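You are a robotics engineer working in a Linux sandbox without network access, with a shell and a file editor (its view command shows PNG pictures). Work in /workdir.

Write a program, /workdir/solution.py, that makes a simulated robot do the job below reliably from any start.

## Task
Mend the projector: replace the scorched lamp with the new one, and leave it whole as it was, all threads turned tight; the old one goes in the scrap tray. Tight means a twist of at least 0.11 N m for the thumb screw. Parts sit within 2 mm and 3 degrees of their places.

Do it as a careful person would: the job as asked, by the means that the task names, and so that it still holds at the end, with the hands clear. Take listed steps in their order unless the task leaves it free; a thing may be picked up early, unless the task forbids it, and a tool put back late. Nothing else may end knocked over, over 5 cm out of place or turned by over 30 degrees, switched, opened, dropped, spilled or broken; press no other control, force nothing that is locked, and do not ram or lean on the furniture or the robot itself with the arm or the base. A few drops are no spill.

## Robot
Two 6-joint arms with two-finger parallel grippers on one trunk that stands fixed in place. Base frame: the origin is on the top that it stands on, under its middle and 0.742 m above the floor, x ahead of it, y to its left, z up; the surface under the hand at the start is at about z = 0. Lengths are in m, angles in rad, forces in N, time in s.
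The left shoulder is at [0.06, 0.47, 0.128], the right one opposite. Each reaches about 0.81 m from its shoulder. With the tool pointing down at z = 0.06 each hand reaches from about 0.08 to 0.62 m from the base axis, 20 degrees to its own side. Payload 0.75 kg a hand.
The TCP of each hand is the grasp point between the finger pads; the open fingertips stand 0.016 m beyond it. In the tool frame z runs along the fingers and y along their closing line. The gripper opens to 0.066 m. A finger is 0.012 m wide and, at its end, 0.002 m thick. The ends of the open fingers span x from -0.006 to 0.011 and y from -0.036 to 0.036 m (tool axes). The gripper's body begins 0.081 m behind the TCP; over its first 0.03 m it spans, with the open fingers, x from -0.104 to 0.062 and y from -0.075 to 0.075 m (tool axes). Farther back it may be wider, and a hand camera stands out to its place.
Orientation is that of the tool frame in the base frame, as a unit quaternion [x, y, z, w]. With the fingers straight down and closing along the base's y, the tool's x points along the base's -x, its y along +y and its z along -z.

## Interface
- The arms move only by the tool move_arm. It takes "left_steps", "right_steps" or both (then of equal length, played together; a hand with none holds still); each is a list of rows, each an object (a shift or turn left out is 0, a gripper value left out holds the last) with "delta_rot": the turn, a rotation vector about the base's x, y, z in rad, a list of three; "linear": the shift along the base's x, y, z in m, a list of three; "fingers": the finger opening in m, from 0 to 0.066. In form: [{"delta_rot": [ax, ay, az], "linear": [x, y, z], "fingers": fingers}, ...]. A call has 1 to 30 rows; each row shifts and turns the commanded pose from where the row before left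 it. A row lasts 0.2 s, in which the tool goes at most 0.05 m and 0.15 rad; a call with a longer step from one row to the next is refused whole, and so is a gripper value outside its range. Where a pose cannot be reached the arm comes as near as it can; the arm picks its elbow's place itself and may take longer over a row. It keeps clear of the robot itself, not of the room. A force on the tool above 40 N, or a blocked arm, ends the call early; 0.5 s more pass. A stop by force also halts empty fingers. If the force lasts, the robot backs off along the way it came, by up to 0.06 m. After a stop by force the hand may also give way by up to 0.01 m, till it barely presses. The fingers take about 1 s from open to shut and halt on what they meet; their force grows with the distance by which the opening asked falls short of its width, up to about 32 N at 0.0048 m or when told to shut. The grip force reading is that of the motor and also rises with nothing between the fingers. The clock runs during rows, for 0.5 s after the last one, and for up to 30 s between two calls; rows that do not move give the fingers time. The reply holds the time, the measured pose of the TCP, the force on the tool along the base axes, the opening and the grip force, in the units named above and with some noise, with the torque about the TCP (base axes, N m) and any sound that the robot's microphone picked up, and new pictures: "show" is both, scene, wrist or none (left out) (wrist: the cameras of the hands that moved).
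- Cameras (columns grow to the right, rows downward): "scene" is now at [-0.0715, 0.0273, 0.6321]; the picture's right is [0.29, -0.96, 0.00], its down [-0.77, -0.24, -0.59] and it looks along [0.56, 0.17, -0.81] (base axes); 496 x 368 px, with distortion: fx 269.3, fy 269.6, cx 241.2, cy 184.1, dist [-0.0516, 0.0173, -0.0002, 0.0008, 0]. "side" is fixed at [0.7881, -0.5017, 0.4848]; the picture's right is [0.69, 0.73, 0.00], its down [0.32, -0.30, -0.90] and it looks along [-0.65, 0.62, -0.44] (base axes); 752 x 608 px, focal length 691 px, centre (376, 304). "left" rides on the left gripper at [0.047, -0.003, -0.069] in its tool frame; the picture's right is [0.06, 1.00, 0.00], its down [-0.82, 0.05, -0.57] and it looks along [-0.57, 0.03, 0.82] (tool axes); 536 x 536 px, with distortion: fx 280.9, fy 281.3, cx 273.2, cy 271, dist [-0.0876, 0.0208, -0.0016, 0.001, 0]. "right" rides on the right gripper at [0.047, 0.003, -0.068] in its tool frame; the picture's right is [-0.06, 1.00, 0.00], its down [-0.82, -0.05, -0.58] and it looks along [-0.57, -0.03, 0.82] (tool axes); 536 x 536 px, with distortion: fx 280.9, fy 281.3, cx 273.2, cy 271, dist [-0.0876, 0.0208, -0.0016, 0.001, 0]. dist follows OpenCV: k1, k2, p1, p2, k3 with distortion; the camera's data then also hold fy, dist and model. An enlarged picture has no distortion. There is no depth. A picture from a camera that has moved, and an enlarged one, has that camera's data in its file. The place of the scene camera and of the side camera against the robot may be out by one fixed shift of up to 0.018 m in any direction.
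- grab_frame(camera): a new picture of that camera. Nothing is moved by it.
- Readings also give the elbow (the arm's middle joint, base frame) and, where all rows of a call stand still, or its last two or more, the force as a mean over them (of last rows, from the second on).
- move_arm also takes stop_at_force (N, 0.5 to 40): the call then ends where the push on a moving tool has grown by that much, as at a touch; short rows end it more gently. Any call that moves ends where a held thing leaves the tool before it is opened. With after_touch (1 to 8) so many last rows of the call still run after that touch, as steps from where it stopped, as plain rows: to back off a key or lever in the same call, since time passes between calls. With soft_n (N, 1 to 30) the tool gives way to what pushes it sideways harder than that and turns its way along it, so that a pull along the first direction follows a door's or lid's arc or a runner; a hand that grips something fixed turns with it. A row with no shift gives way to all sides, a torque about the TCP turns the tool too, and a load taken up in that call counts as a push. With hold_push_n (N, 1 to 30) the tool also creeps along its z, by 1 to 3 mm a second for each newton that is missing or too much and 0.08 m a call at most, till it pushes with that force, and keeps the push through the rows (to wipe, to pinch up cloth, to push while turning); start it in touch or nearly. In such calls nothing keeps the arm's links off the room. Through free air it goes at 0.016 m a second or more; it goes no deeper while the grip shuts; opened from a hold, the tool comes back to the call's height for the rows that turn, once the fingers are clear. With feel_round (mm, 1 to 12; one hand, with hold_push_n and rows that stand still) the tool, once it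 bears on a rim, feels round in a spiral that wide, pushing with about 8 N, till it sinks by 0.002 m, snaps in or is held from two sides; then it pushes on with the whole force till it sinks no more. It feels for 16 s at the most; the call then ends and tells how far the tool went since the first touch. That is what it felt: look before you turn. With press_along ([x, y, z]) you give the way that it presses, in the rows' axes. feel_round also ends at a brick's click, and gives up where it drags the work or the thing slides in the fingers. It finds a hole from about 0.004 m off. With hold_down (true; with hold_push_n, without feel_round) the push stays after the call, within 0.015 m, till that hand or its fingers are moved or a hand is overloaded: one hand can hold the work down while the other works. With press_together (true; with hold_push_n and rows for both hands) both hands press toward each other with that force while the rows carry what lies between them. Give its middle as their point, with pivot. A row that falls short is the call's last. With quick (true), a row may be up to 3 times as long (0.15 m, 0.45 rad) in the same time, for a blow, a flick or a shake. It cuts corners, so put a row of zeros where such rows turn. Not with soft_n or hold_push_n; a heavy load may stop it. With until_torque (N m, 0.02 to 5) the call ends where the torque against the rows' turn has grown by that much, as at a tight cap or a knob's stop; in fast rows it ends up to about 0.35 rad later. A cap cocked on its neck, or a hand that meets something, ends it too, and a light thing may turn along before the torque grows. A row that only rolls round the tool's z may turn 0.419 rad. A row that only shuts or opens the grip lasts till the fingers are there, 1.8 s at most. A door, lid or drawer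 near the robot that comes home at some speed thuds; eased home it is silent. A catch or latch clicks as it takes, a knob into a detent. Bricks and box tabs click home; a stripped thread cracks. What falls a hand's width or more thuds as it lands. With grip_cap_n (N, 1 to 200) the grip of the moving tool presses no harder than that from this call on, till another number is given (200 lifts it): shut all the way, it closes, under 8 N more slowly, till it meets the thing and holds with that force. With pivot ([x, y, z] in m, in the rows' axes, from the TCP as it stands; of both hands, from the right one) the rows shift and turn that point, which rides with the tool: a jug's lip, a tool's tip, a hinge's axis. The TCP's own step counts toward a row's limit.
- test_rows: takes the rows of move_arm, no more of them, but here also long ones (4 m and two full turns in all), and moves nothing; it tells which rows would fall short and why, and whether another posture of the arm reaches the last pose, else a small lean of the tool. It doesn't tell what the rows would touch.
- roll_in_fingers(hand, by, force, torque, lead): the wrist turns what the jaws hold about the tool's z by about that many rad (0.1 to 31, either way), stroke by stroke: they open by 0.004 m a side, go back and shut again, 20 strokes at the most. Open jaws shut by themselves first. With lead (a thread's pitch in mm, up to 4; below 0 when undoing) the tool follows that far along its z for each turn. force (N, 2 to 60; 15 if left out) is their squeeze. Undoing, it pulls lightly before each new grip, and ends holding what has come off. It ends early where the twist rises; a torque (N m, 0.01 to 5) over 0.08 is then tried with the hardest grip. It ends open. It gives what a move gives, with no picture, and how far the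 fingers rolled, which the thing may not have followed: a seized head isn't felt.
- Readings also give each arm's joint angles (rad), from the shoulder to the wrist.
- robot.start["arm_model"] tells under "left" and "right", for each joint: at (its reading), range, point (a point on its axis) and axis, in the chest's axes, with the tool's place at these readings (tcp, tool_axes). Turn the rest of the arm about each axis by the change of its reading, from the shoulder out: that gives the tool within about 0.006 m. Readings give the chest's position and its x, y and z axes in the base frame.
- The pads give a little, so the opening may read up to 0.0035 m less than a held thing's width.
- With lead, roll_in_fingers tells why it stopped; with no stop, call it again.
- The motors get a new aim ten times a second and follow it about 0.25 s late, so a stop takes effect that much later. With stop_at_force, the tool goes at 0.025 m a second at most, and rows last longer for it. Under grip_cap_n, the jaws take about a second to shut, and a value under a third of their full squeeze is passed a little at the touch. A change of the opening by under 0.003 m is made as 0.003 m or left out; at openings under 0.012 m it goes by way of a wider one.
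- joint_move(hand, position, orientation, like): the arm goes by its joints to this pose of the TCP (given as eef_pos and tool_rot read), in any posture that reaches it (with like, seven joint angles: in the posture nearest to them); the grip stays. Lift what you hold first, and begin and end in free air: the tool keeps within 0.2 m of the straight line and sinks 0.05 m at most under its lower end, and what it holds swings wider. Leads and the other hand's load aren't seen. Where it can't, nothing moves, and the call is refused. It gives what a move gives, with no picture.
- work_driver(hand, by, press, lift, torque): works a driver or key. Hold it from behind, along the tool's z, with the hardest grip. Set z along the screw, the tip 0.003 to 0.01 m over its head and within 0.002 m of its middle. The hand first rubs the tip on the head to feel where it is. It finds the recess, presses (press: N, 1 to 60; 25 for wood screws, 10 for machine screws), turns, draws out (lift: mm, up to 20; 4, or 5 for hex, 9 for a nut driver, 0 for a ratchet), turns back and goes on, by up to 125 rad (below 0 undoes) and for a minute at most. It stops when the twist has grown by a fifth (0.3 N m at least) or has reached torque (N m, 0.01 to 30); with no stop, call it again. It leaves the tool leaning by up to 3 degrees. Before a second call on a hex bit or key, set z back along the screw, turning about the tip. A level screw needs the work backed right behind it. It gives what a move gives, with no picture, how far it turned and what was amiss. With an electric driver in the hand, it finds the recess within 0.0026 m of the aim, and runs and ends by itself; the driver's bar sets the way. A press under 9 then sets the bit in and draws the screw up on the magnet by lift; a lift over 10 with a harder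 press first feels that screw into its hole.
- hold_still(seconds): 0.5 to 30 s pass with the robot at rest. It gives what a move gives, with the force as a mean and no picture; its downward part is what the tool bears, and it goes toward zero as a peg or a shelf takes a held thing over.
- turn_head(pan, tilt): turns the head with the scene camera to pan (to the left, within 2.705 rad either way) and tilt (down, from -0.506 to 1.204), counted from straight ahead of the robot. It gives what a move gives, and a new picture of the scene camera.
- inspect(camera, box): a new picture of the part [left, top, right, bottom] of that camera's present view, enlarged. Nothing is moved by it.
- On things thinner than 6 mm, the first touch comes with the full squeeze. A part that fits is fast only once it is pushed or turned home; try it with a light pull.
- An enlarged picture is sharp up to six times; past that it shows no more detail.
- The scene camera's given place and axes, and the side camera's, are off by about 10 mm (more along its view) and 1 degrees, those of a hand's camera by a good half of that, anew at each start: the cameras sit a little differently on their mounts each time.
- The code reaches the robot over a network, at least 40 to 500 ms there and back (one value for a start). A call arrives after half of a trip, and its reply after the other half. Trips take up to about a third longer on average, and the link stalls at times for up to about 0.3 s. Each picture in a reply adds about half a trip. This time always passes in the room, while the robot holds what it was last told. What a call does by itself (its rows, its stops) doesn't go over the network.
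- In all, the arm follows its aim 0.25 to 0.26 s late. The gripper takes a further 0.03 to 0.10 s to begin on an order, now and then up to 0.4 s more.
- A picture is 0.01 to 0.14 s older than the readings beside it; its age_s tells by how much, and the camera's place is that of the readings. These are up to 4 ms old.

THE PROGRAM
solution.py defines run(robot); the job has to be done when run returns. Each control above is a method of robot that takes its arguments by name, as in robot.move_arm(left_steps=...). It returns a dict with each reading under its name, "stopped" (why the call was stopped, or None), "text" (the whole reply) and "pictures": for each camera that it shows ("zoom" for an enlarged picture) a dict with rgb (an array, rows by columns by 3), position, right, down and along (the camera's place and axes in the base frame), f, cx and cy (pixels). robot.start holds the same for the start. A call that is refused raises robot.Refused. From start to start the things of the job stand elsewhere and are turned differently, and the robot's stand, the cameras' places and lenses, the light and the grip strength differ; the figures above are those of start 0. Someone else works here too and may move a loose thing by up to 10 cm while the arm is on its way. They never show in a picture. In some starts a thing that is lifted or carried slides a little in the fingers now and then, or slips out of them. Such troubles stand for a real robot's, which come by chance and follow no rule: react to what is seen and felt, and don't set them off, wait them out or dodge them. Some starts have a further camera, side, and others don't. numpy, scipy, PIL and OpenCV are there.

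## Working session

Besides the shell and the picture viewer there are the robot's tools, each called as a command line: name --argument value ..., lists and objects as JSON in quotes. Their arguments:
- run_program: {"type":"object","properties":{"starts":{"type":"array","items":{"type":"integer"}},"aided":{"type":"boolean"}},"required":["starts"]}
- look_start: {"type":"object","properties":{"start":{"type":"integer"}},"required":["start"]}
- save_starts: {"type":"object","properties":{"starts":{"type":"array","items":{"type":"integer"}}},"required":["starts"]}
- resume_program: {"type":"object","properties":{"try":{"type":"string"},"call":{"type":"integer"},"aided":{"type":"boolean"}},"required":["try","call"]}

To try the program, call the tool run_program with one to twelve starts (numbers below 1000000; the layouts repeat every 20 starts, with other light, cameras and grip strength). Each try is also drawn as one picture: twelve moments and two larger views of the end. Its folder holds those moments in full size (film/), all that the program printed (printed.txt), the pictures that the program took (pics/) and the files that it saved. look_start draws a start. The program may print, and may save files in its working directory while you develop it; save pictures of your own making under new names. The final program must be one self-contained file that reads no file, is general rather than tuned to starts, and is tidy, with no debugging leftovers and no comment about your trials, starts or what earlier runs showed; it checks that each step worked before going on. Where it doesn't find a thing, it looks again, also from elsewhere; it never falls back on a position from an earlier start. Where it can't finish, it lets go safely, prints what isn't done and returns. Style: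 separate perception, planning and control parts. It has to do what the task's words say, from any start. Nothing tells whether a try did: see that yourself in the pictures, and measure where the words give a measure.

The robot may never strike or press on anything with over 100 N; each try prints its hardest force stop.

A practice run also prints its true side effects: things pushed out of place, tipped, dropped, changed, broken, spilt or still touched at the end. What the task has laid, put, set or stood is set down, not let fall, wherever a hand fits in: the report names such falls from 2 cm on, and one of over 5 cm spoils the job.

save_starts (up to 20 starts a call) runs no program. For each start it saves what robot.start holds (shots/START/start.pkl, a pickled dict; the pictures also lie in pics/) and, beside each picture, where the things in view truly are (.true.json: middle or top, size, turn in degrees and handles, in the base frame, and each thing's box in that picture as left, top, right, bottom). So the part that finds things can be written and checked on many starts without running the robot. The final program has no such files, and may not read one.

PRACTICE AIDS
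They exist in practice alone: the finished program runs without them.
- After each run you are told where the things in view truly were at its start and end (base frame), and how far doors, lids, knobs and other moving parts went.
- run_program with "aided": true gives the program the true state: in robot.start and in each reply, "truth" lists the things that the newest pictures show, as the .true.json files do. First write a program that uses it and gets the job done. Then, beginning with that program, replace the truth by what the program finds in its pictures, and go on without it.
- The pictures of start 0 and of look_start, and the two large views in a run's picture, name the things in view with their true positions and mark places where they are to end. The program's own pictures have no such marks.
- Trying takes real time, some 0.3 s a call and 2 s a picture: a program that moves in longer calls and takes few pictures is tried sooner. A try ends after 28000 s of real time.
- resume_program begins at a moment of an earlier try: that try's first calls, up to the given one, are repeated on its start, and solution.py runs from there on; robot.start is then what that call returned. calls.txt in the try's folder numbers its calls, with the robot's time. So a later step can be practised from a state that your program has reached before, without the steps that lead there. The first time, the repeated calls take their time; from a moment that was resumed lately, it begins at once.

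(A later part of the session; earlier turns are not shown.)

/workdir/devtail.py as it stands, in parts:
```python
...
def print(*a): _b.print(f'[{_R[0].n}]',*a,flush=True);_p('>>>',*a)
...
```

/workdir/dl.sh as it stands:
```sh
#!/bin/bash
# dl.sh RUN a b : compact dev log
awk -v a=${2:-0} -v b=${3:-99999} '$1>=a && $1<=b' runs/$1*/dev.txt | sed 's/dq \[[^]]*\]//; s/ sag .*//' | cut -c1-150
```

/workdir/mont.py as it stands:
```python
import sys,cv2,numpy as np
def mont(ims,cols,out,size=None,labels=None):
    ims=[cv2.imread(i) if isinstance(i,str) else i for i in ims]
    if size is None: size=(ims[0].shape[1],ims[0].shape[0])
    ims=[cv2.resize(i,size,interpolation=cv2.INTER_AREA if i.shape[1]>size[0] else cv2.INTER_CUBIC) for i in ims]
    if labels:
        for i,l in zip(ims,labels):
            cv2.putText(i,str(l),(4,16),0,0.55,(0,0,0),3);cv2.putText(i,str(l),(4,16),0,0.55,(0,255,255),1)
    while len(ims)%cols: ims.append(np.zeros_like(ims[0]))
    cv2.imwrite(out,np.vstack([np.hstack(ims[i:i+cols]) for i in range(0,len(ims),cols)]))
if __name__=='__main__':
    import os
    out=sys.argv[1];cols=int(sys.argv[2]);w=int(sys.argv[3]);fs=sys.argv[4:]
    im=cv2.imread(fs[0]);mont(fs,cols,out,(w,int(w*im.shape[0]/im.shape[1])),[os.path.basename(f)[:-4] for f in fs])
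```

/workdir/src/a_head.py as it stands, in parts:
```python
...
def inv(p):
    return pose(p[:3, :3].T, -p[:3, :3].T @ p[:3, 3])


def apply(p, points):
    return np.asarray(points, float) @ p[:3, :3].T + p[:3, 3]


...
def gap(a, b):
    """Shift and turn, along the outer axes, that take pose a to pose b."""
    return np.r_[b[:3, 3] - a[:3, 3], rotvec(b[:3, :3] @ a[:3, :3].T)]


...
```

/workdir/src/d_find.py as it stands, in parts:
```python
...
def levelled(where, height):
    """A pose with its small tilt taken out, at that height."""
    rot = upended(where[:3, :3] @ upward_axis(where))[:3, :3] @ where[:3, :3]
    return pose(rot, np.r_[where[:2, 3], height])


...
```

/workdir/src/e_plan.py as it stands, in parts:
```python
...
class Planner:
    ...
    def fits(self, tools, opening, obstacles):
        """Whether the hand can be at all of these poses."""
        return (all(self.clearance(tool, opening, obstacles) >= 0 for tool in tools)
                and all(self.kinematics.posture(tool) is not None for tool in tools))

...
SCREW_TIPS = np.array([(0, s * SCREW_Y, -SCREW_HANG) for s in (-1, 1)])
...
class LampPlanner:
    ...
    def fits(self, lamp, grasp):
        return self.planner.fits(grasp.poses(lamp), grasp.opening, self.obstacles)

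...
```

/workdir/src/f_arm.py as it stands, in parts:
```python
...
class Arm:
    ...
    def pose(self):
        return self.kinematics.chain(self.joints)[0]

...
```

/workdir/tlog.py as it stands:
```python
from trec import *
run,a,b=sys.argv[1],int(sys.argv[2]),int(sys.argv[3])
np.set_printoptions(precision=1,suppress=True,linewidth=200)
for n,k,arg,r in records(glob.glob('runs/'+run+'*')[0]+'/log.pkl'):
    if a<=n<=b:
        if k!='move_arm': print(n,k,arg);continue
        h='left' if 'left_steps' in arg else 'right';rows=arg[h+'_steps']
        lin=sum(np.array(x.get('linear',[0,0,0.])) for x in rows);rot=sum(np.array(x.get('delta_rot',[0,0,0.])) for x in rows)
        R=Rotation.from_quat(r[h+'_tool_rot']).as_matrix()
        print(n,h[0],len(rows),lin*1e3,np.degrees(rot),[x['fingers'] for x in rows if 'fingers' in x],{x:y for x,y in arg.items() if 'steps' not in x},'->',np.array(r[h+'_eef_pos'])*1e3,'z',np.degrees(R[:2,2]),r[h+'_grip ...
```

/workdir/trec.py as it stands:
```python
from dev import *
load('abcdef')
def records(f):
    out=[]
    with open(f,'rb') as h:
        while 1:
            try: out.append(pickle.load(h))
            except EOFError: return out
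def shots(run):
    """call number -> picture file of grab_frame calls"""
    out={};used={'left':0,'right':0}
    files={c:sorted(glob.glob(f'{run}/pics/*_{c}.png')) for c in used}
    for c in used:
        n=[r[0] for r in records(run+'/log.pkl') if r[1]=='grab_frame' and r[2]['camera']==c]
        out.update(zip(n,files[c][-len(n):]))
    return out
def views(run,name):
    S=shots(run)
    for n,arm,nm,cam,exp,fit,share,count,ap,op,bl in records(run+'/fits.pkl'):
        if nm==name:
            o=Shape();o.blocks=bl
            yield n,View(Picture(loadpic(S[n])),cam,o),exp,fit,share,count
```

```bash
cd /workdir && ./dl.sh 033_start33 195 400
```

```text
 199   373   settle 5 [0.6 0.5 6.5]
 206   386   screw -1 23.67
 213   400   screw -1 24.3
 221   414   screw -1 25.13
 231   432   screw -1 25.8
 242   450   screw -1 25.68
 244   454 STEP 4 take the cover off
 245   459   travel r [ 0.33 -0.47  0.25] miss [ 1.5  0.9 12.8] 5s
 246   465   travel l [ 0.218 -0.026  0.223] miss [3.8 3.2 8.3] 6s
 247   465   spot l projector True 0.96/271 d [-1.3 -3.4 0.5][ 0.4 0.8 -0.4]  
 247   465   spot l cover True 0.99/386 d [ 0.2 0.1 -0.2][-0.1 0.2 -0.1]  local [ 0.2 0.1 -1.3][-0.2 -0.8 -0.1]
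 247   465  pick cover 0.012 lean 8 [226.9 -54. 106.2][ 0.1 -0.5 -0.8]
 249   470   travel l [ 0.227 -0.038  0.173] miss [0.8 0.7 6.5] 3s
 250   470   spot l cover True 0.99/287 d [-0.2 -0.1 0.9][-0.  0.4 0.1]  local [ 0. -0. -0.4][-0.3 -0.4 0. ]
 253   473   spot l cover True 0.98/269 d [0.1 0. 0.1][ 0.  0.1 -0. ]  local [ 0.1 -0. -0.4][-0.2 -0.3 -0. ]
 255   475   spot l cover True 1.00/223 d [ 0.1 -0.1 0.1][-0.1 0.2 -0. ]  local [ 0.2 -0.1 -0.2][-0.4 -0.1 -0. ]
 257   478   closed 0.012 0.011
 259   484   travel l [0.191 0.124 0.152] miss [ 3.1  2.2 14.1] 4s
 260   484   spot l cover True 1.00/148 d [ 0.7 -0.6 -0.4][-0.2 -0.2 0.2]  
 260   484   spot l projector False 0.04/0 d [-0. -0. 0.][ 0. -0. -4.6]  
 264   490   touch True [ 0.8 -1.3 0.5][-0.4 -0.3 -0.2]
 267   499   travel l [0.185 0.116 0.23 ] miss [2.4 0.1 7.2] 4s
 268   499   spot l cover True 0.97/374 d [ 1.1 -1.3 1.8][0.6 0.4 0.2]  local [-41.9 168.1  5.2][ 0.2  0.2 -44.9]
 268   499 STEP 5 put the old lamp in the tray
 269   504   travel l [0.33 0.47 0.25] miss [0.8 0.7 4. ] 5s
 270   506   detect tray True [ 243.3 -308.2  0. ][-0.  0. -2.5] 0.5s
 271   511   travel r [ 0.226 -0.054  0.22 ] miss [1.  3.6 7.5] 6s
 272   511   spot r projector True 0.96/387 d [2.1 3.3 0.7][-0.4 0.9 0.5]  
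 272   511   spot r old lamp True 0.67/195 d [ 0.2 -0.5 -0.6][ 0.3 -1.4 -0. ]  local [ 0.2 -0.5 -25.6][ 0.4 -1.4 -0. ]
 272   511  pick old lamp 0.012 lean 16 [228.3 -50.3 81.7][-0. -1.1 -0.5]
 274   517   travel r [ 0.227 -0.063  0.146] miss [1.3 0.6 8.4] 3s
 275   517   spot r old lamp True 0.56/142 d [-0.  0.4 0.3][ 0.  1.2 -0.2]  local [ 0.2 -0.1 -25.2][ 0.4 -0.2 -0.2]
 277   518   spot r old lamp True 0.58/141 d [-0. -0.  0.1][ 0.  0.1 -0. ]  local [ 0.2 -0.1 -25.1][ 0.4 -0.1 -0.3]
 279   521   spot r old lamp True 0.57/127 d [-0.  0.1 0.1][0. 0.1 0. ]  local [ 0.1  0. -25.1][ 0.4 -0. -0.2]
 283   527   closed 0.012 0.0115
 284   528   push 4.0 True moved [ 0. 0. -0.][ 0. -0. -0.] F [1.5, 1.3, -2.8] 0.0115
 285   530   push 8.0 True moved [-0. 0. 0.][-0. -0.  0.1] F [1.0, 0.6, -6.0] 0.0115
 286   531   push 12.0 True moved [-0. -0. 0.][-0. -0. -0.] F [0.8, -0.2, -7.6] 0.0115
 287   532    ! move_arm {'heard': 'pop'}
 287   532   push 16.0 True moved [0.5 1.1 5.2][ 0.4 -0.1 -0.1] F [-1.1, -5.5, -10.0] 0.0115
 289   542   travel r [ 0.243 -0.308  0.127] miss [ 1.3  2.2 16.5] 5s
 290   542   spot r old lamp True 0.74/171 d [-0. -0.3 -0.6][-1.1 0.5 0. ]  
 290   542   spot r tray True 1.00/65 d [ 0.2 -0. -0.7][-0.5 0.  1.7]  
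 293   548   touch True [0.6 1.3 1.4][ 0.5 -0.1 -0.2]
 296   551   spot r old lamp True 0.80/266 d [ 0.4 -0.6 1. ][-0.8 -0.6 -0.4]  
 296   551 STEP 6 put the new lamp in
 297   557   travel r [ 0.33 -0.47  0.25] miss [4.7 3.5 6.7] 6s
 298   561   travel l [0.256 0.269 0.176] miss [ 1.8  0.6 11.3] 4s
 299   561   spot l new lamp True 0.85/278 d [0.2 1.7 0.2][-0.1 -0.1 -0. ]  
 299   561  pick new lamp 0.012 lean 16 [256.2 270.4 55.8][-0.2 0.1 30. ]
 300   564   travel l [0.25  0.281 0.12 ] miss [3.1 4.8 5.5] 3s
 301   564   TWIN
 301   564   spot l new lamp False 0.08/24 d [-5. 23.4 -1.9][ 0.9 -1.3 176.7]  
 301   564 >>> put the new lamp in: the new lamp is not where it should be
 303   569 STEP 6 put the new lamp in
 304   571   travel l [0.256 0.27  0.176] miss [2.  2.8 6.9] 3s
 305   571   spot l new lamp False 0.10/31 d [ 19.4 47.5 -40.6][0.7 0.1 3.9]  
 305   571   detect new lamp True [291.6 340.1 56. ][ 0. -0. 26.] 1.3s
 306   576   travel l [0.292 0.34  0.176] miss [1.9 1.8 4.7] 5s
 307   576   spot l new lamp True 0.95/320 d [-0.8 1.3 0.1][0.3 0.3 0. ]  
 307   576  pick new lamp 0.012 lean 16 [291. 341.3 56.1][ 0.3 0.2 26. ]
 309   581   travel l [0.286 0.352 0.121] miss [1.3 1.9 7.9] 3s
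 310   581   spot l new lamp True 0.90/281 d [-0.2 0.8 -0.3][-0. -0.5 0.1]  
 314   586   spot l new lamp True 0.87/264 d [-0.4 0.1 -0.1][ 0. -0.1 -0. ]  
 316   588   spot l new lamp True 0.85/251 d [0.2 0.2 0.3][ 0.2 -0.1 -0. ]  
 322   596   settle 6 [0.7 2.4 5.6]
 323   598   closed 0.012 0.0115
 324   604   travel l [ 0.223 -0.047  0.196] miss [ 6.2 11.6 17.5] 7s
 325   604   spot l new lamp True 0.81/162 d [-0.4 0.2 -0.5][ 0.  0.4 -0. ]  
 325   604   spot l projector True 0.91/161 d [ 2.3 -5.6 0.5][ 0.2 0.5 -0.2]  
 327   607   spot l new lamp True 0.81/162 d [-0. 0. 0.][ 0. -0. -0.]  
 330   610   spot l new lamp True 0.77/154 d [-0. 0. -0.][0. 0. 0.]  
 330   610   spot l projector True 0.77/145 d [0. 1.3 0.1][-0.2 -0.3 -0.3]  
 332   612   spot l new lamp True 0.81/163 d [-0. 0. 0.][ 0. -0. -0.]  
 335   616   spot l new lamp True 0.80/159 d [ 0. 0. -0.][ 0. 0. -0.]  
 335   616   spot l projector True 0.75/142 d [-0.4 0.7 0.3][-0.3 -0.2 -0.3]  
 335   616   aim 11 1.2
 337   619   spot l new lamp True 0.82/163 d [-0. -0. -0.][-0.2 0.  0. ]  
 340   624   spot l new lamp True 0.83/156 d [ 0. -0.1 -0. ][-0.5 -0.1 0. ]  
 344   633   push -4.0 True moved [-0.3 0.2 -1.5][ 0. -0. 0.] F [3.6, -10.4, 0.6] 0.0115
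 345   634   push -8.0 True moved [-0.1 0. -0.7][-0.2 -0. -0.2] F [4.1, -10.6, 2.0] 0.0115
 346   636   push -12.0 True moved [ 0.  0.1 -1. ][ 0. -0. 0.] F [4.3, -13.4, 9.8] 0.0115
 347   637   push -16.0 True moved [-0.1 0.1 -0.1][-0.3 -0.2 0. ] F [5.6, -16.8, 11.3] 0.0115
 348   638    ! move_arm {'heard': 'snap'}
 348   638   push -20.0 True moved [ 0.4 -0.5 -0.9][-0.3 -0.3 0.1] F [5.7, -19.9, 13.0] 0.0115
 352   644   spot l new lamp True 0.61/137 d [ 0.5 -0.9 0.3][0.8 1.1 0.2]  local [ 0.2 -0.2 -25.4][-0.6 0.4 0.2]
 352   644 STEP 7 put the cover back
 353   648   travel l [0.184 0.116 0.232] miss [ 1.   2.6 18.7] 4s
 354   648   spot l cover True 0.97/376 d [-0.3 -0.1 0. ][-0. -0.1 0.1]  local [-42.2 168.  5.2][ 0.2  0.1 -44.9]
 354   648   spot screw 1 1.00/28 [-0.5 0.3 -0.4][-0.1 -0.5 0. ]
 354   648   spot screw -1 1.00/30 [-0.9 -0.2 -0.3][-0.2 -0.4 0. ]
 354   648  pick cover 0.012 lean 8 [184.1 114.7 111. ][ -0.  -0. -45.7]
 355   653   travel l [0.195 0.126 0.178] miss [1.5 2.7 6.6] 6s
 356   653   spot l projector True 0.93/65 d [-1.  2.3 4.1][-0.2 0.2 0.3]  
 356   653   spot l cover True 0.95/275 d [ 1.7 -1.8 -3.6][-0.1 -0.6 -0.2]  local [-40.5 166.2  1.7][ 0.3 -0.5 -45.1]
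 358   656   spot l cover True 0.94/256 d [-0.  0.3 -0. ][-0.  0. -0.1]  local [-40.5 166.4  1.6][ 0.3 -0.5 -45.2]
 360   658   spot l projector False 0.50/1 d [ 0.  0.5 -0.1][-0. 0. 0.]  
 360   658   spot l cover True 0.94/215 d [-0.1 0.  0.1][-0.  0.1 0.1]  local [-40.6 166.5  1.8][ 0.3 -0.4 -45.1]
 364   664   closed 0.012 0.011
 366   669   travel l [ 0.22  -0.04   0.151] miss [0.5 2.7 6.5] 4s
 367   669   spot l cover True 0.98/138 d [-1.9 0.4 -0.2][0.1 0.2 0.6]  
 367   669   spot l projector True 0.98/85 d [ 1.4 -2.7 -2.9][ 0.4 -0.2 -0. ]  
 369   672   spot l cover True 0.92/130 d [ 0. -0. 0.][-0.1 -0.  0. ]  
 372   675   spot l cover True 0.98/138 d [-0. -0. -0.1][ 0.1 0.1 -0.1]  
 374   677   spot l cover True 0.98/138 d [-0. 0. -0.][ 0. 0. -0.]  
 377   680   spot l cover True 0.98/138 d [-0. -0.  0.1][-0.1 -0.2 0. ]  
 377   680   aim 11 0.7
 381   686   spot l cover True 0.97/133 d [ 0.2 -2.7 0.2][-0.5 0.6 1.4]  
 381   686 >>> put the cover back: the left screw is not in the cover
 382   688    ! move_arm {'heard': 'thud, thud, thud, thud'}
 383   692   travel l [0.189 0.127 0.151] miss [2.2 0.8 6.7] 4s
 384   692   spot l cover True 1.00/136 d [-0.  0.  0.1][-0.2 -0.1 -0.2]  
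 384   692   spot l projector False 0.00/0 d [0. 0. 0.][0. 0. 0.]  
 388   698   touch True [ 1. -0.1 0.9][-0.5 -0.1 0.2]
 390   702 STEP 7 put the cover back
 391   707   travel l [0.182 0.117 0.231] miss [1.8 1.2 1.1] 4s
 392   707   spot l cover True 0.97/377 d [-0.1 -0.2 1.4][ 0.8 0. -0.7]  local [-42.9 170.3  5.3][ 0.3  0.1 -45.5]
 392   707 >>> put the cover back: the left screw is not in the cover
 392   707 STEP 7 put the cover back
 393   710   travel l [0.182 0.116 0.231] miss [1.2 0.9 2.2] 3s
 394   710   spot l cover True 0.97/374 d [-0. -0.  0.1][0. 0.1 0. ]  local [-42.9 170.3  5.5][ 0.3  0.1 -45.5]
 394   710 >>> put the cover back: the left screw is not in the cover
 394   710 STEP 7 put the cover back
 395   713   travel l [0.182 0.116 0.231] miss [1.1 0.  4. ] 3s
 396   713   spot l cover True 0.97/374 d [ 0.1 0.1 -0. ][ 0. 0. -0.]  local [-42.8 170.4  5.4][ 0.3  0.2 -45.5]
 396   713 >>> put the cover back: the left screw is not in the cover
 396   713 STEP 7 put the cover back
 397   716   travel l [0.182 0.116 0.231] miss [0.5 0.1 1.4] 3s
 398   716   spot l cover True 0.96/373 d [-0. -0.1 -0.1][-0. -0. 0.]  local [-42.8 170.3  5.3][ 0.3  0.2 -45.5]
 398   716 >>> put the cover back: the left screw is not in the cover
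 399   721   travel l [0.33 0.47 0.25] miss [0.8 1.1 5.6] 5s
 399   721 >>> Not done: put the cover back; tighten the left screw; tighten the right screw; take the hands clear
 399   721 >>> END t 721 cpu 29
```

```bash
cd /workdir && python3 tlog.py 033_start33 364 384; python3 - <<'EOF'
import sys;sys.path.insert(0,'/workdir')
from trec import *
S=shots('/workdir/runs/033_start33');print({k:v for k,v in S.items() if 360<k<390})
import subprocess
subprocess.run(['python3','mont.py','/tmp/m.png','2','700',S[374],S[377],S[381],S[384]])
EOF
```

```text
364 l 1 [0. 0. 0.] [0. 0. 0.] [0.0] {'grip_cap_n': 200} -> [189.3 130.1 133.2] z [-6.  -3.7] 0.011 [3.3, -6.3, -0.2]  
365 l 6 [ 1.4 -2.  23.3] [-0.6 -0.4 -0. ] [] {} -> [188.8 129.8 153. ] z [-6.2 -3.6] 0.011 [0.3, -2.4, -5.5]  
366 l 13 [  31.1 -165.4   -7.7] [ 0.4 -0.1 45.1] [] {} -> [221.9 -33.5 150.5] z [-0.7 -6.3] 0.011 [-3.7, 10.0, -3.8]  
367 grab_frame {'camera': 'left'}
368 l 4 [ 3.4 -5.2 -8.7] [-0.2 -0.7 -0.8] [] {} -> [224.1 -38.7 142.2] z [-0.6 -6.3] 0.011 [-2.5, 8.8, -2.3]  
369 grab_frame {'camera': 'left'}
370 l 2 [-0.6  3.6 16. ] [-0.5 -0.4  0.5] [] {} -> [226.2 -36.3 143. ] z [-0.1 -5.7] 0.011 [0.5, -1.1, -5.1]  
371 l 2 [-3.5 -0.1 -5.7] [-0.1  0.6 -0.9] [] {} -> [223.9 -37.6 141.9] z [-0.5 -6.1] 0.011 [4.0, -10.9, 1.6]  
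372 grab_frame {'camera': 'left'}
373 l 2 [2.1 0.9 0. ] [ 0.  -0.6  0.8] [] {} -> [225.4 -37.  138.8] z [-0.1 -6. ] 0.011 [4.6, -13.3, 0.8]  
374 grab_frame {'camera': 'left'}
375 l 2 [-1.5 -1.3 12.2] [-0.7  0.2 -0.1] [] {} -> [222.7 -37.2 147.5] z [-0.1 -6. ] 0.011 [1.8, -3.5, -4.6]  
376 l 3 [  4.2   1.9 -10.3] [ 0.1  0.  -0.3] [] {} -> [225.1 -37.  142.1] z [-0.4 -6.6] 0.011 [4.3, -13.4, 0.9]  
377 grab_frame {'camera': 'left'}
378 l 6 [ -1.7  -1.1 -20.4] [1.7 0.1 0.5] [] {} -> [225.6 -36.4 134.6] z [-0.1 -6.5] 0.011 [1.7, -3.0, 1.6]  
379 l 2 [-1.6 -2.5  3.3] [-0.2  0.4 -0.6] [] {} -> [225.  -37.1 136.5] z [-0.2 -6.3] 0.011 [-3.4, 10.0, -2.8]  
380 l 3 [-0.8  1.2 -7.3] [ 0.4  0.2 -0.1] [] {} -> [224.5 -36.8 132.3] z [-0.3 -6.2] 0.011 [-1.8, 4.0, 0.1]  
381 grab_frame {'camera': 'left'}
382 l 5 [ 0.2 -0.4 34.2] [-1.5 -0.4  0.5] [] {} -> [224.  -37.9 152.6] z [-0.5 -6.1] 0.011 [-0.2, 1.9, -4.2]  thud, thud, thud, thud
383 l 13 [-32.2 173.7  -9.6] [  1.5  -0.6 -46.5] [] {} -> [189.  133.8 153.3] z [-5.3 -3.4] 0.011 [2.6, -7.7, 0.3]  
384 grab_frame {'camera': 'left'}
{367: '/workdir/runs/033_start33/pics/414_left.png', 369: '/workdir/runs/033_start33/pics/416_left.png', 372: '/workdir/runs/033_start33/pics/419_left.png', 374: '/workdir/runs/033_start33/pics/421_left.png', 377: '/workdir/runs/033_start33/pics/424_left.png', 381: '/workdir/runs/033_start33/pics/428_left.png', 384: '/workdir/runs/033_start33/pics/432_left.png'}
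```

View /tmp/m.png

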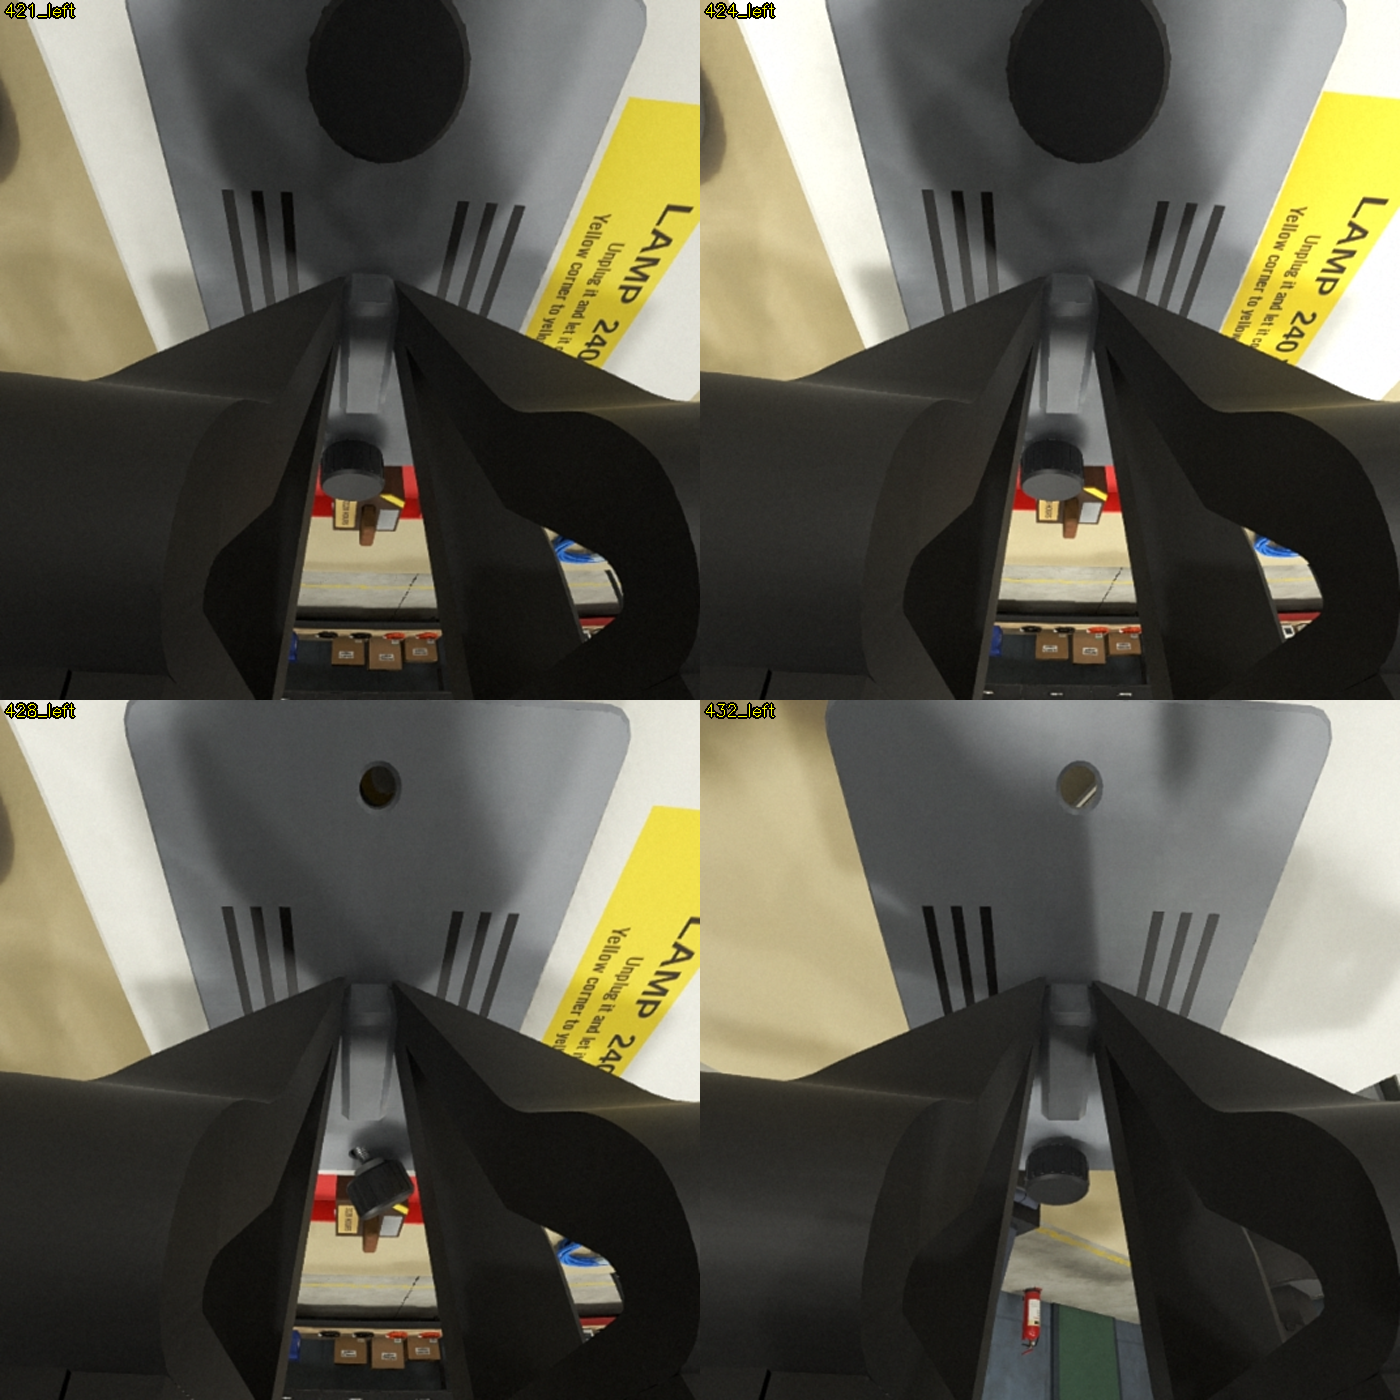

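```bash
cd /workdir && cat > t_tips.py <<'EOF'
from trec import *
np.set_printoptions(precision=1,suppress=True,linewidth=200)
def rd(r): return pose(Rotation.from_quat(r['left_tool_rot']).as_matrix(),r['left_eef_pos'])
for run in sys.argv[1:]:
  for run in sorted(glob.glob('runs/'+run+'*')):
    if not os.path.exists(run+'/fits.pkl'): continue
    print(run)
    L={n:(k,a,r) for n,k,a,r in records(run+'/log.pkl')}
    R=records(run+'/fits.pkl');ev={}
    for n,arm,nm,cam,exp,fit,share,count,ap,op,bl in R:
        if arm=='left' and op<.013 and nm in('cover','projector'): ev.setdefault(n,{})[nm]=(fit,ap,share,count)
    both=[n for n in ev if len(ev[n])==2 and np.hypot(*(inv(ev[n]['projector'][0])@ev[n]['cover'][0])[:2,3])<.01]
    for n in both:
        if n+2 in both or (n+3 in both and L[n+2][0]!='grab_frame' and len(L[n+1][1].get('left_steps',[]))<4): continue
        cov,ap=ev[n]['cover'][:2];pr=levelled(ev[n]['projector'][0],ev[n]['projector'][0][2,3])
        pr=ev[n]['projector'][0]
        m=n
        while L[m][0]!='move_arm': m-=1
        r0=rd(L[m][2])
        for m in range(m,n+9):
            k,a,r=L[m]
            if k!='move_arm':
                if m in ev and 'cover' in ev[m] and m>n: print('  ',m,'in-hand change',(gap(inv(ap)@cov,inv(ev[m]['cover'][1])@ev[m]['cover'][0])*[1e3,1e3,1e3,57,57,57]))
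                continue
            now=inv(pr)@ap@inv(r0)@rd(r)@inv(ap)@cov
            print('  ',m,(apply(now,SCREW_TIPS)*1e3-[[0,-56,0],[0,56,0]]).round(1).tolist(),r['left_wrist_force'],r['left_grip_width'],r.get('heard') or '')
            if r['left_grip_width']>.02: break
EOF
python3 t_tips.py 033_ 032_ 2>&1 | cut -c1-160
```

```text
runs/033_start27
   343 [[-0.5, 0.6, 2.5], [-0.8, 0.6, 2.6]] [-3.4, 6.6, -3.6] 0.0109 
   345 [[1.1, -1.4, -1.5], [1.4, -1.4, -1.8]] [0.0, -0.6, 2.8] 0.0109 
   346 [[0.6, 0.8, -7.7], [0.1, 0.8, -7.8]] [3.0, -3.8, 3.3] 0.0109 
   347 in-hand change [-0.  -0.  -0.1 -0.  -0.2  0. ]
   348 [[-1.5, 0.8, 1.1], [-2.0, 0.8, 2.0]] [0.5, -0.3, -6.4] 0.0109 
   349 in-hand change [-0.1 -0.  -0.  -0.1 -0.5  0.3]
   350 [[-1.8, 1.5, 1.4], [-0.9, 1.5, 2.7]] [0.4, -1.2, -6.1] 0.0109 
   351 in-hand change [-0.1 -0.  -0.1 -0.3 -0.5  0.2]
   352 [[-0.2, -0.7, -1.4], [0.4, -0.7, -1.9]] [0.7, -0.9, 2.6] 0.0109 
   350 [[0.2, 0.5, 2.3], [0.5, 0.5, 2.5]] [0.4, -1.2, -6.1] 0.0109 
   352 [[1.8, -1.7, -0.6], [1.8, -1.7, -2.1]] [0.7, -0.9, 2.6] 0.0109 
   353 [[0.9, 1.2, -5.7], [-0.1, 1.2, -5.2]] [0.3, -0.1, 0.5] 0.0109 
   354 in-hand change [-0.1 -0.   0.   0.2 -0.3  0. ]
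   355 [[1.4, 0.5, -10.3], [1.2, 0.5, -10.0]] [0.8, 0.8, 5.8] 0.0109 
   356 [[1.7, 0.4, -10.2], [1.5, 0.4, -10.3]] [4.7, -4.4, 8.7] 0.0109 
   357 [[0.8, 0.3, -10.6], [1.3, 0.3, -10.5]] [1.4, -0.8, 1.4] 0.0279 
runs/033_start28
runs/033_start29
   299 [[0.7, -0.3, 3.0], [0.7, -0.3, 2.7]] [0.2, -0.1, 2.9] 0.0109 
   301 [[0.2, -0.3, -6.2], [-0.2, -0.3, -5.8]] [5.0, -8.6, 0.8] 0.0109 
   302 in-hand change [-0.   0.  -0.  -0.1 -0.2 -0. ]
   303 [[-0.6, -0.5, -9.9], [-0.3, -0.5, -10.3]] [2.5, -4.6, 10.9] 0.0109 
   304 [[-0.5, -0.6, -9.9], [-0.2, -0.6, -10.3]] [1.5, -2.7, 5.7] 0.0109 
   305 [[-1.0, -0.9, -9.9], [-0.5, -0.9, -10.3]] [0.9, -3.6, 2.5] 0.0281 
runs/033_start30
   320 [[0.5, 0.2, 5.8], [0.1, 0.2, 5.0]] [-4.0, 9.0, -4.2] 0.0109 
   322 [[-0.7, 0.9, -5.1], [-1.0, 0.9, -5.0]] [-5.4, 8.7, -2.7] 0.0109 
   323 in-hand change [ 0.2 -0.   0.2  0.3  0.6  0. ]
   324 [[-0.2, -1.1, -9.3], [0.5, -1.1, -10.5]] [4.1, -12.5, 4.2] 0.0109 
   325 [[-0.7, -0.3, -8.7], [0.1, -0.3, -9.6]] [-2.5, 3.5, -4.4] 0.0109 
   326 [[0.2, -0.7, -8.7], [1.0, -0.7, -10.0]] [4.3, -10.2, 1.3] 0.0281 
runs/033_start31
   376 [[0.2, 0.1, 2.6], [-0.1, 0.1, 2.4]] [4.6, -10.4, 0.1] 0.011 
   378 [[0.1, -0.2, -2.4], [-0.2, -0.2, -2.9]] [0.5, -1.3, 2.4] 0.011 
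   379 [[-1.4, -0.2, -5.6], [-0.5, -0.2, -5.3]] [-3.1, 7.7, -2.5] 0.011 
   380 in-hand change [ 0.   0.  -0.   0.   0.1 -0.1]
   381 [[-0.2, -1.2, -9.8], [0.6, -1.2, -10.6]] [0.6, -2.8, 12.1] 0.011 
   382 [[-0.3, -1.2, -9.7], [0.5, -1.2, -10.7]] [-0.8, 0.7, 7.1] 0.011 
   383 [[-0.2, -1.8, -9.5], [0.5, -1.8, -10.8]] [0.6, -0.5, 4.0] 0.028 
runs/033_start32
   393 [[-0.1, 0.8, 4.2], [-0.7, 0.8, 4.5]] [-1.2, 0.6, 0.7] 0.011 
   395 [[1.1, -0.1, -2.8], [1.4, -0.1, -3.0]] [0.6, -1.2, 3.1] 0.011 
   396 [[0.6, 0.5, -6.1], [0.6, 0.5, -5.6]] [1.1, -1.4, 2.3] 0.011 
   397 in-hand change [-0.   0.   0.  -0.1 -0.1  0. ]
   398 [[0.2, -0.3, -9.7], [0.2, -0.3, -10.5]] [1.3, -0.6, 8.0] 0.011 
   399 [[0.2, -0.3, -9.7], [0.2, -0.3, -10.5]] [-2.8, 4.7, 0.2] 0.011 
   400 [[0.1, -0.2, -11.0], [0.0, -0.2, -11.4]] [-2.5, 4.7, -0.6] 0.028 
runs/033_start33
   376 [[0.1, -0.1, 4.1], [0.7, -0.1, 3.2]] [4.3, -13.4, 0.9] 0.011 
   378 [[1.4, 0.3, -3.6], [1.0, 0.3, -4.1]] [1.7, -3.0, 1.6] 0.011 
   379 [[0.6, -0.2, -1.9], [0.4, -0.2, -2.1]] [-3.4, 10.0, -2.8] 0.011 
   380 [[-0.2, 0.1, -6.3], [0.1, 0.1, -6.2]] [-1.8, 4.0, 0.1] 0.011 
   381 in-hand change [-2.7  0.3  0.2  0.4 -0.5 -1.4]
   382 [[-1.1, -0.3, 14.0], [-0.5, -0.3, 14.2]] [-0.2, 1.9, -4.2] 0.011 thud, thud, thud, thud
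   383 [[-78.2, 192.9, 8.0], [3.0, 158.1, 9.4]] [2.6, -7.7, 0.3] 0.011 
   384 in-hand change [-2.7  0.2  0.1  0.2 -0.6 -1.2]
   385 [[-76.4, 190.4, -0.8], [5.0, 155.4, -0.1]] [-0.3, -1.3, 2.2] 0.011 
runs/033_start34
   321 [[0.4, 0.0, 4.5], [0.1, 0.0, 4.7]] [0.9, -2.6, -4.2] 0.011 
   323 [[-1.7, -0.3, -2.1], [-0.7, -0.3, -2.6]] [-0.3, -2.1, 1.9] 0.011 
   324 [[1.3, 0.2, -5.2], [0.1, 0.2, -5.4]] [-0.4, 1.4, -0.1] 0.011 
   325 in-hand change [-0.2 -0.  -0.1  0.1 -0.9  0.2]
   326 [[-0.2, 0.1, -10.1], [0.3, 0.1, -8.7]] [-1.9, 4.2, -0.6] 0.011 
   327 [[-0.2, 0.1, -10.1], [0.3, 0.1, -8.7]] [-2.1, 5.6, -1.5] 0.011 
   328 [[-0.1, 0.9, -11.0], [0.2, 0.9, -9.3]] [-2.3, 5.3, -3.2] 0.0281 
runs/032_start26
   306 [[-0.7, -0.1, 2.5], [-0.5, -0.1, 2.9]] [-2.9, 8.1, -3.1] 0.0109 
   308 [[1.5, 0.2, -5.7], [0.9, 0.2, -5.6]] [2.2, -1.7, 2.5] 0.0109 
   309 in-hand change [-0.1 -0.  -0.   0.1 -0.2 -0. ]
   310 [[1.3, 0.4, -10.5], [0.9, 0.4, -10.5]] [0.8, -2.4, 8.3] 0.0109 
   311 [[1.3, 0.4, -10.5], [0.9, 0.4, -10.5]] [-0.2, 2.4, 4.5] 0.0109 
   312 [[1.6, 0.8, -10.8], [1.3, 0.8, -10.7]] [-1.0, 2.5, -1.7] 0.0281 
runs/032_start27
runs/032_start44
   344 [[0.6, -0.3, 2.3], [0.5, -0.3, 2.1]] [6.8, -12.4, 1.5] 0.011 
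   346 [[0.0, 1.2, -9.5], [0.2, 1.2, -9.5]] [6.3, -14.7, 0.8] 0.011 
   347 in-hand change [-0.   0.  -0.  -0.  -0.2 -0. ]
   348 [[-2.2, 0.5, 3.1], [-2.0, 0.5, 2.9]] [-0.3, 0.2, -5.4] 0.011 
   349 in-hand change [ 0.   0.1  0.1 -0.2  0.2 -0. ]
   350 [[-2.9, 2.9, 0.5], [-2.0, 2.9, 1.0]] [6.0, -14.1, 0.9] 0.011 
   351 in-hand change [ 0.   0.1  0.1 -0.3  0.2 -0. ]
   352 [[-0.2, 0.0, 11.8], [0.6, 0.0, 10.7]] [0.3, 0.9, -4.0] 0.011 
   353 [[-2.3, -0.3, 2.8], [-1.0, -0.3, 2.0]] [6.8, -13.4, 1.4] 0.011 
   355 [[0.3, 0.4, 0.8], [0.4, 0.4, 1.2]] [7.2, -14.7, -0.1] 0.011 
   357 [[-0.1, 1.2, -5.7], [-0.4, 1.2, -5.6]] [7.8, -15.9, 0.1] 0.011 
   358 in-hand change [-0.   0.  -0.  -0.1 -0.   0. ]
   359 [[0.3, 0.4, -9.7], [-0.0, 0.4, -10.5]] [2.2, -4.5, 4.7] 0.011 
   360 [[0.2, 0.9, -9.8], [-0.1, 0.9, -10.2]] [-1.7, 4.3, -4.1] 0.011 
   361 [[0.1, 1.2, -10.0], [-0.1, 1.2, -10.1]] [-1.0, 3.0, -2.7] 0.028 
runs/032_start45
   478 [[-0.6, -0.1, 5.5], [-0.3, -0.1, 5.4]] [0.3, 1.7, -5.2] 0.0109 
   480 [[1.8, -0.2, -3.8], [1.1, -0.2, -4.1]] [1.0, -3.7, 2.5] 0.0109 
   481 [[-1.1, 1.1, -4.9], [-1.0, 1.1, -4.9]] [-0.9, 0.7, -1.0] 0.0109 
   482 in-hand change [ 0.2  0.1  0.2  0.1  0.9 -0.5]
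   483 [[-0.3, -0.9, -7.8], [0.5, -0.9, -10.5]] [3.6, -11.7, 4.1] 0.0109 
   484 [[-0.3, -0.9, -7.8], [0.5, -0.9, -10.5]] [4.6, -12.7, 2.4] 0.0109 
   485 [[0.1, -0.8, -7.8], [0.9, -0.8, -10.5]] [2.3, -6.0, 0.4] 0.0281 
```

```bash
cd /workdir && cp solution.py /tmp/keep_solution.py; ls h_*.py; sed -n 376,384p runs/033_start33/calls.txt | cut -c1-300; ls runs/033_start33/pics | head -8; python3 - <<'EOF'
import sys;sys.path.insert(0,'/workdir')
from trec import *
L={n:(k,a,r) for n,k,a,r in records('/workdir/runs/033_start33/log.pkl')}
for n in (378,379,380): print(n,L[n][1])
EOF
head -c 900 shots/0/pics/000_left.true.json
```

```text
h_dith.py
h_free.py
h_tap.py
376 680.2 s move_arm
377 680.5 s grab_frame
378 683.0 s move_arm
379 684.2 s move_arm
380 685.6 s move_arm
381 686.0 s grab_frame
382 688.3 s move_arm
383 691.8 s move_arm
384 692.1 s grab_frame
000_left.json
000_left.png
000_right.json
000_right.png
000_scene.json
000_scene.png
000_side.json
000_side.png
378 {'left_steps': [{'linear': [6.133192764695705e-05, -0.00047527868709454357, -0.013487572057776509], 'delta_rot': [0.022235558647468314, 0.008272683122171696, 0.008986311345856602]}, {'linear': [0.0010259183423358964, 0.0003476699506308467, -0.0017530011792876998], 'delta_rot': [0.0034580798944171317, -0.00572405635919689, 0.000825515186256257]}, {'linear': [-0.002635080810465873, -0.0008697641476302365, -0.0017116804889548975], 'delta_rot': [0.0015076024751497737, -5.778912253045225e-05, -0.003949608538491153]}, {'linear': [-9.051268109810939e-05, -3.690383216176096e-05, -0.0017116558308651053], 'delta_rot': [0.0015073302270366756, -6.129987025080024e-05, 0.001050900912327975]}, {'linear': [-9.0519516173726e-05, -3.697949311001758e-05, -0.0017116318408809672], 'delta_rot': [0.0015072110742393315, -6.104638449533651e-05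, 0.001051408683893906]}, {}]}
379 {'left_steps': [{'linear': [-0.0016314055072393918, -0.0024814215148733776, 0.0033030485479993432], 'delta_rot': [-0.002707738473010509, 0.007448222741781467, -0.011171175359243554]}, {}]}
380 {'left_steps': [{'linear': [-0.0006010884521036042, 0.001277905150416342, -0.005821422972394602], 'delta_rot': [0.006746065819614552, 0.00285620622259578, -0.0005520080839902441]}, {'linear': [-0.0001723020361292238, -3.49697587819775e-05, -0.0014813275192152031], 'delta_rot': [0.001045873871821077, 0.0009653684662981884, -0.0008560844265495461]}, {}]}
{"time_s": 0.0, "things": [{"name": "lamp cover", "centre": [0.271, 0.048, 0.115], "size": [0.138, 0.084, 0.023], "yaw": -90.0, "tilt": 0, "foot_top_z": [0.104, 0.127]}, {"name": "new lamp", "centre": [0.224, 0.399, 0.03], "size": [0.078, 0.06, 0.077], "yaw": 139.0, "tilt": 90, "foot_top_z": [0.0, 0.06]}, {"name": "thumb screw", "centre": [0.271, 0.104, 0.113], "size": [0.021, 0.021, 0.031], "yaw": -90.0, "tilt": 0, "foot_top_z": [0.097, 0.128]}, {"name": "thumb screw", "centre": [0.271, -0.008, 0.113], "size": [0.021, 0.021, 0.031], "yaw": -90.0, "tilt": 0, "foot_top_z": [0.097, 0.128]}, {"name": "scrap tray", "top": [0.29, -0.21, 0.004], "size": [0.16, 0.13], "yaw": -90.0}, {"name": "white projector", "centre": [0.301, 0.1, 0.054], "size": [0.29, 0.219, 0.108], "yaw": -90.0, "tilt": 0, "foot_top_z": [0.0, 0.108], "box": [-7, -13, 201, 177]}, {"name": "scrap tray", "centre": [0.29, -0.2
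```

```bash
cd /workdir && cat > solution.py <<'EOF'
import numpy as np, cv2
R379=[{'linear': [-0.0016314055072393918, -0.0024814215148733776, 0.0033030485479993432], 'delta_rot': [-0.002707738473010509, 0.007448222741781467, -0.011171175359243554]}, {}]
R380=[{'linear': [-0.0006010884521036042, 0.001277905150416342, -0.005821422972394602], 'delta_rot': [0.006746065819614552, 0.00285620622259578, -0.0005520080839902441]}, {'linear': [-0.0001723020361292238, -3.49697587819775e-05, -0.0014813275192152031], 'delta_rot': [0.001045873871821077, 0.0009653684662981884, -0.0008560844265495461]}, {}]
def run(robot):
    s=robot.grab_frame(camera='side')['pictures']['side']
    def px(p):
        d=np.array(p)-s['position'];z=d@s['along'];return np.array([s['cx']+s['f']*(d@s['right'])/z,s['cy']+s['f']*(d@s['down'])/z])
    c=px([.222,-.053,.12]);box=[int(c[0]-75),int(c[1]-60),int(c[0]+75),int(c[1]+60)]
    def look(tag):
        r=robot.grab_frame(camera='left');cv2.imwrite(f'L_{tag}.png',r['pictures']['left']['rgb'][...,::-1])
        print(tag,[(t['name'],t.get('centre'),t.get('tilt'),t.get('foot_top_z')) for t in r['truth'] if t['name'] in('lamp cover','thumb screw')])
        r=robot.inspect(camera='side',box=box);cv2.imwrite(f'S_{tag}.png',r['pictures']['zoom']['rgb'][...,::-1])
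    def go(rows):
        r=robot.move_arm(left_steps=rows);print(r['left_eef_pos'],r['left_wrist_force'],r.get('heard'))
    look('a');go(R379);look('b')
    row=R380[0]
    for k in range(3):
        go([{key:[v/3 for v in row[key]] for key in row},{}]);look('c%d'%k)
    go(R380[1:]);look('d')
    go([{'linear':[0,0,-.002]},{}]);look('e')
EOF
```

```text
(no output)
```

resume_program --try "033_start33" --call 378 --aided true

```text
start 33: the program ran to its end; ended at 698 s after 21 calls; force stops 0; side effects: svc cover is still touched; picture: runs/034_start33/film.png
truly, at the start (base frame, m): lamp cover middle [0.221, -0.052, 0.115], turned -90.0 degrees; new lamp middle [0.08, 0.242, 0.03], turned -12.0 degrees; thumb screw middle [0.221, 0.004, 0.113], turned -90.0 degrees; thumb screw middle [0.221, -0.108, 0.113], turned -90.0 degrees; scrap tray top [0.24, -0.31, 0.004], turned -90.0 degrees; white projector middle [0.25, 0.0, 0.054], turned -90.0 degrees; scrap tray middle [0.24, -0.31, 0.014], turned -90.0 degrees; leaflet middle [0.559, 0.127, 0.133], turned -77.0 degrees
truly, at the end (base frame, m): lamp cover middle [0.22, -0.052, 0.117], turned -91.0 degrees; new lamp middle [0.221, -0.052, 0.065], turned -90.0 degrees; thumb screw middle [0.452, 0.119, 0.011], turned 13.0 degrees; thumb screw middle [0.221, -0.108, 0.117], turned 0.0 degrees; scorched lamp middle [0.242, -0.309, 0.043], turned -90.0 degrees; scrap tray top [0.24, -0.31, 0.004], turned -90.0 degrees; white projector middle [0.25, 0.0, 0.054], turned -90.0 degrees; scrap tray middle [0.24, -0.31, 0.014], turned -90.0 degrees; coiled network cable middle [0.61, -0.52, 0.01], turned -50.0 degrees; leaflet middle [0.559, 0.127, 0.133], turned -77.0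 degrees
a [('lamp cover', [0.222, -0.051, 0.122], 0, [0.11, 0.134]), ('thumb screw', [0.221, 0.004, 0.119], 0, [0.103, 0.135]), ('thumb screw', [0.221, -0.108, 0.119], 0, [0.103, 0.134])]
[0.2249, -0.0371, 0.1366] [-3.4, 10.6, -3.4] None
b [('lamp cover', [0.221, -0.052, 0.124], 0, [0.111, 0.136]), ('thumb screw', [0.22, 0.004, 0.121], 0, [0.105, 0.137]), ('thumb screw', [0.22, -0.108, 0.12], 0, [0.105, 0.136])]
[0.2247, -0.0365, 0.1356] [-3.3, 9.5, -2.5] None
c0 [('lamp cover', [0.221, -0.051, 0.122], 1, [0.11, 0.135]), ('thumb screw', [0.22, 0.004, 0.12], 1, [0.105, 0.136]), ('thumb screw', [0.221, -0.108, 0.119], 1, [0.103, 0.135])]
[0.2249, -0.0371, 0.1352] [1.1, 0.2, -0.2] None
c1 [('lamp cover', [0.221, -0.052, 0.122], 1, [0.109, 0.135]), ('thumb screw', [0.22, 0.003, 0.12], 1, [0.104, 0.135]), ('thumb screw', [0.221, -0.108, 0.119], 1, [0.103, 0.134])]
[0.2251, -0.0372, 0.1331] [1.6, -2.3, 1.4] None
c2 [('lamp cover', [0.221, -0.051, 0.119], 2, [0.105, 0.132]), ('thumb screw', [0.289, 0.114, 0.119], 90, [0.106, 0.133]), ('thumb screw', [0.221, -0.108, 0.117], 0, [0.102, 0.133])]
[0.2248, -0.0375, 0.132] [1.2, -0.7, 2.0] None
d [('lamp cover', [0.22, -0.051, 0.118], 1, [0.104, 0.131]), ('thumb screw', [0.452, 0.119, 0.011], 90, [-0.003, 0.025]), ('thumb screw', [0.221, -0.108, 0.117], 0, [0.102, 0.133])]
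[0.2248, -0.0378, 0.131] [-0.1, -0.9, 2.3] None
e [('lamp cover', [0.22, -0.052, 0.117], 1, [0.104, 0.13]), ('thumb screw', [0.452, 0.119, 0.011], 90, [-0.003, 0.025]), ('thumb screw', [0.221, -0.108, 0.117], 0, [0.102, 0.133])]
```

```bash
cd /workdir/runs/034_start33 && python3 ../../mont.py /tmp/m.png 3 600 S_a.png S_b.png S_c1.png S_c2.png L_c1.png L_c2.png
```

```text
(no output)
```

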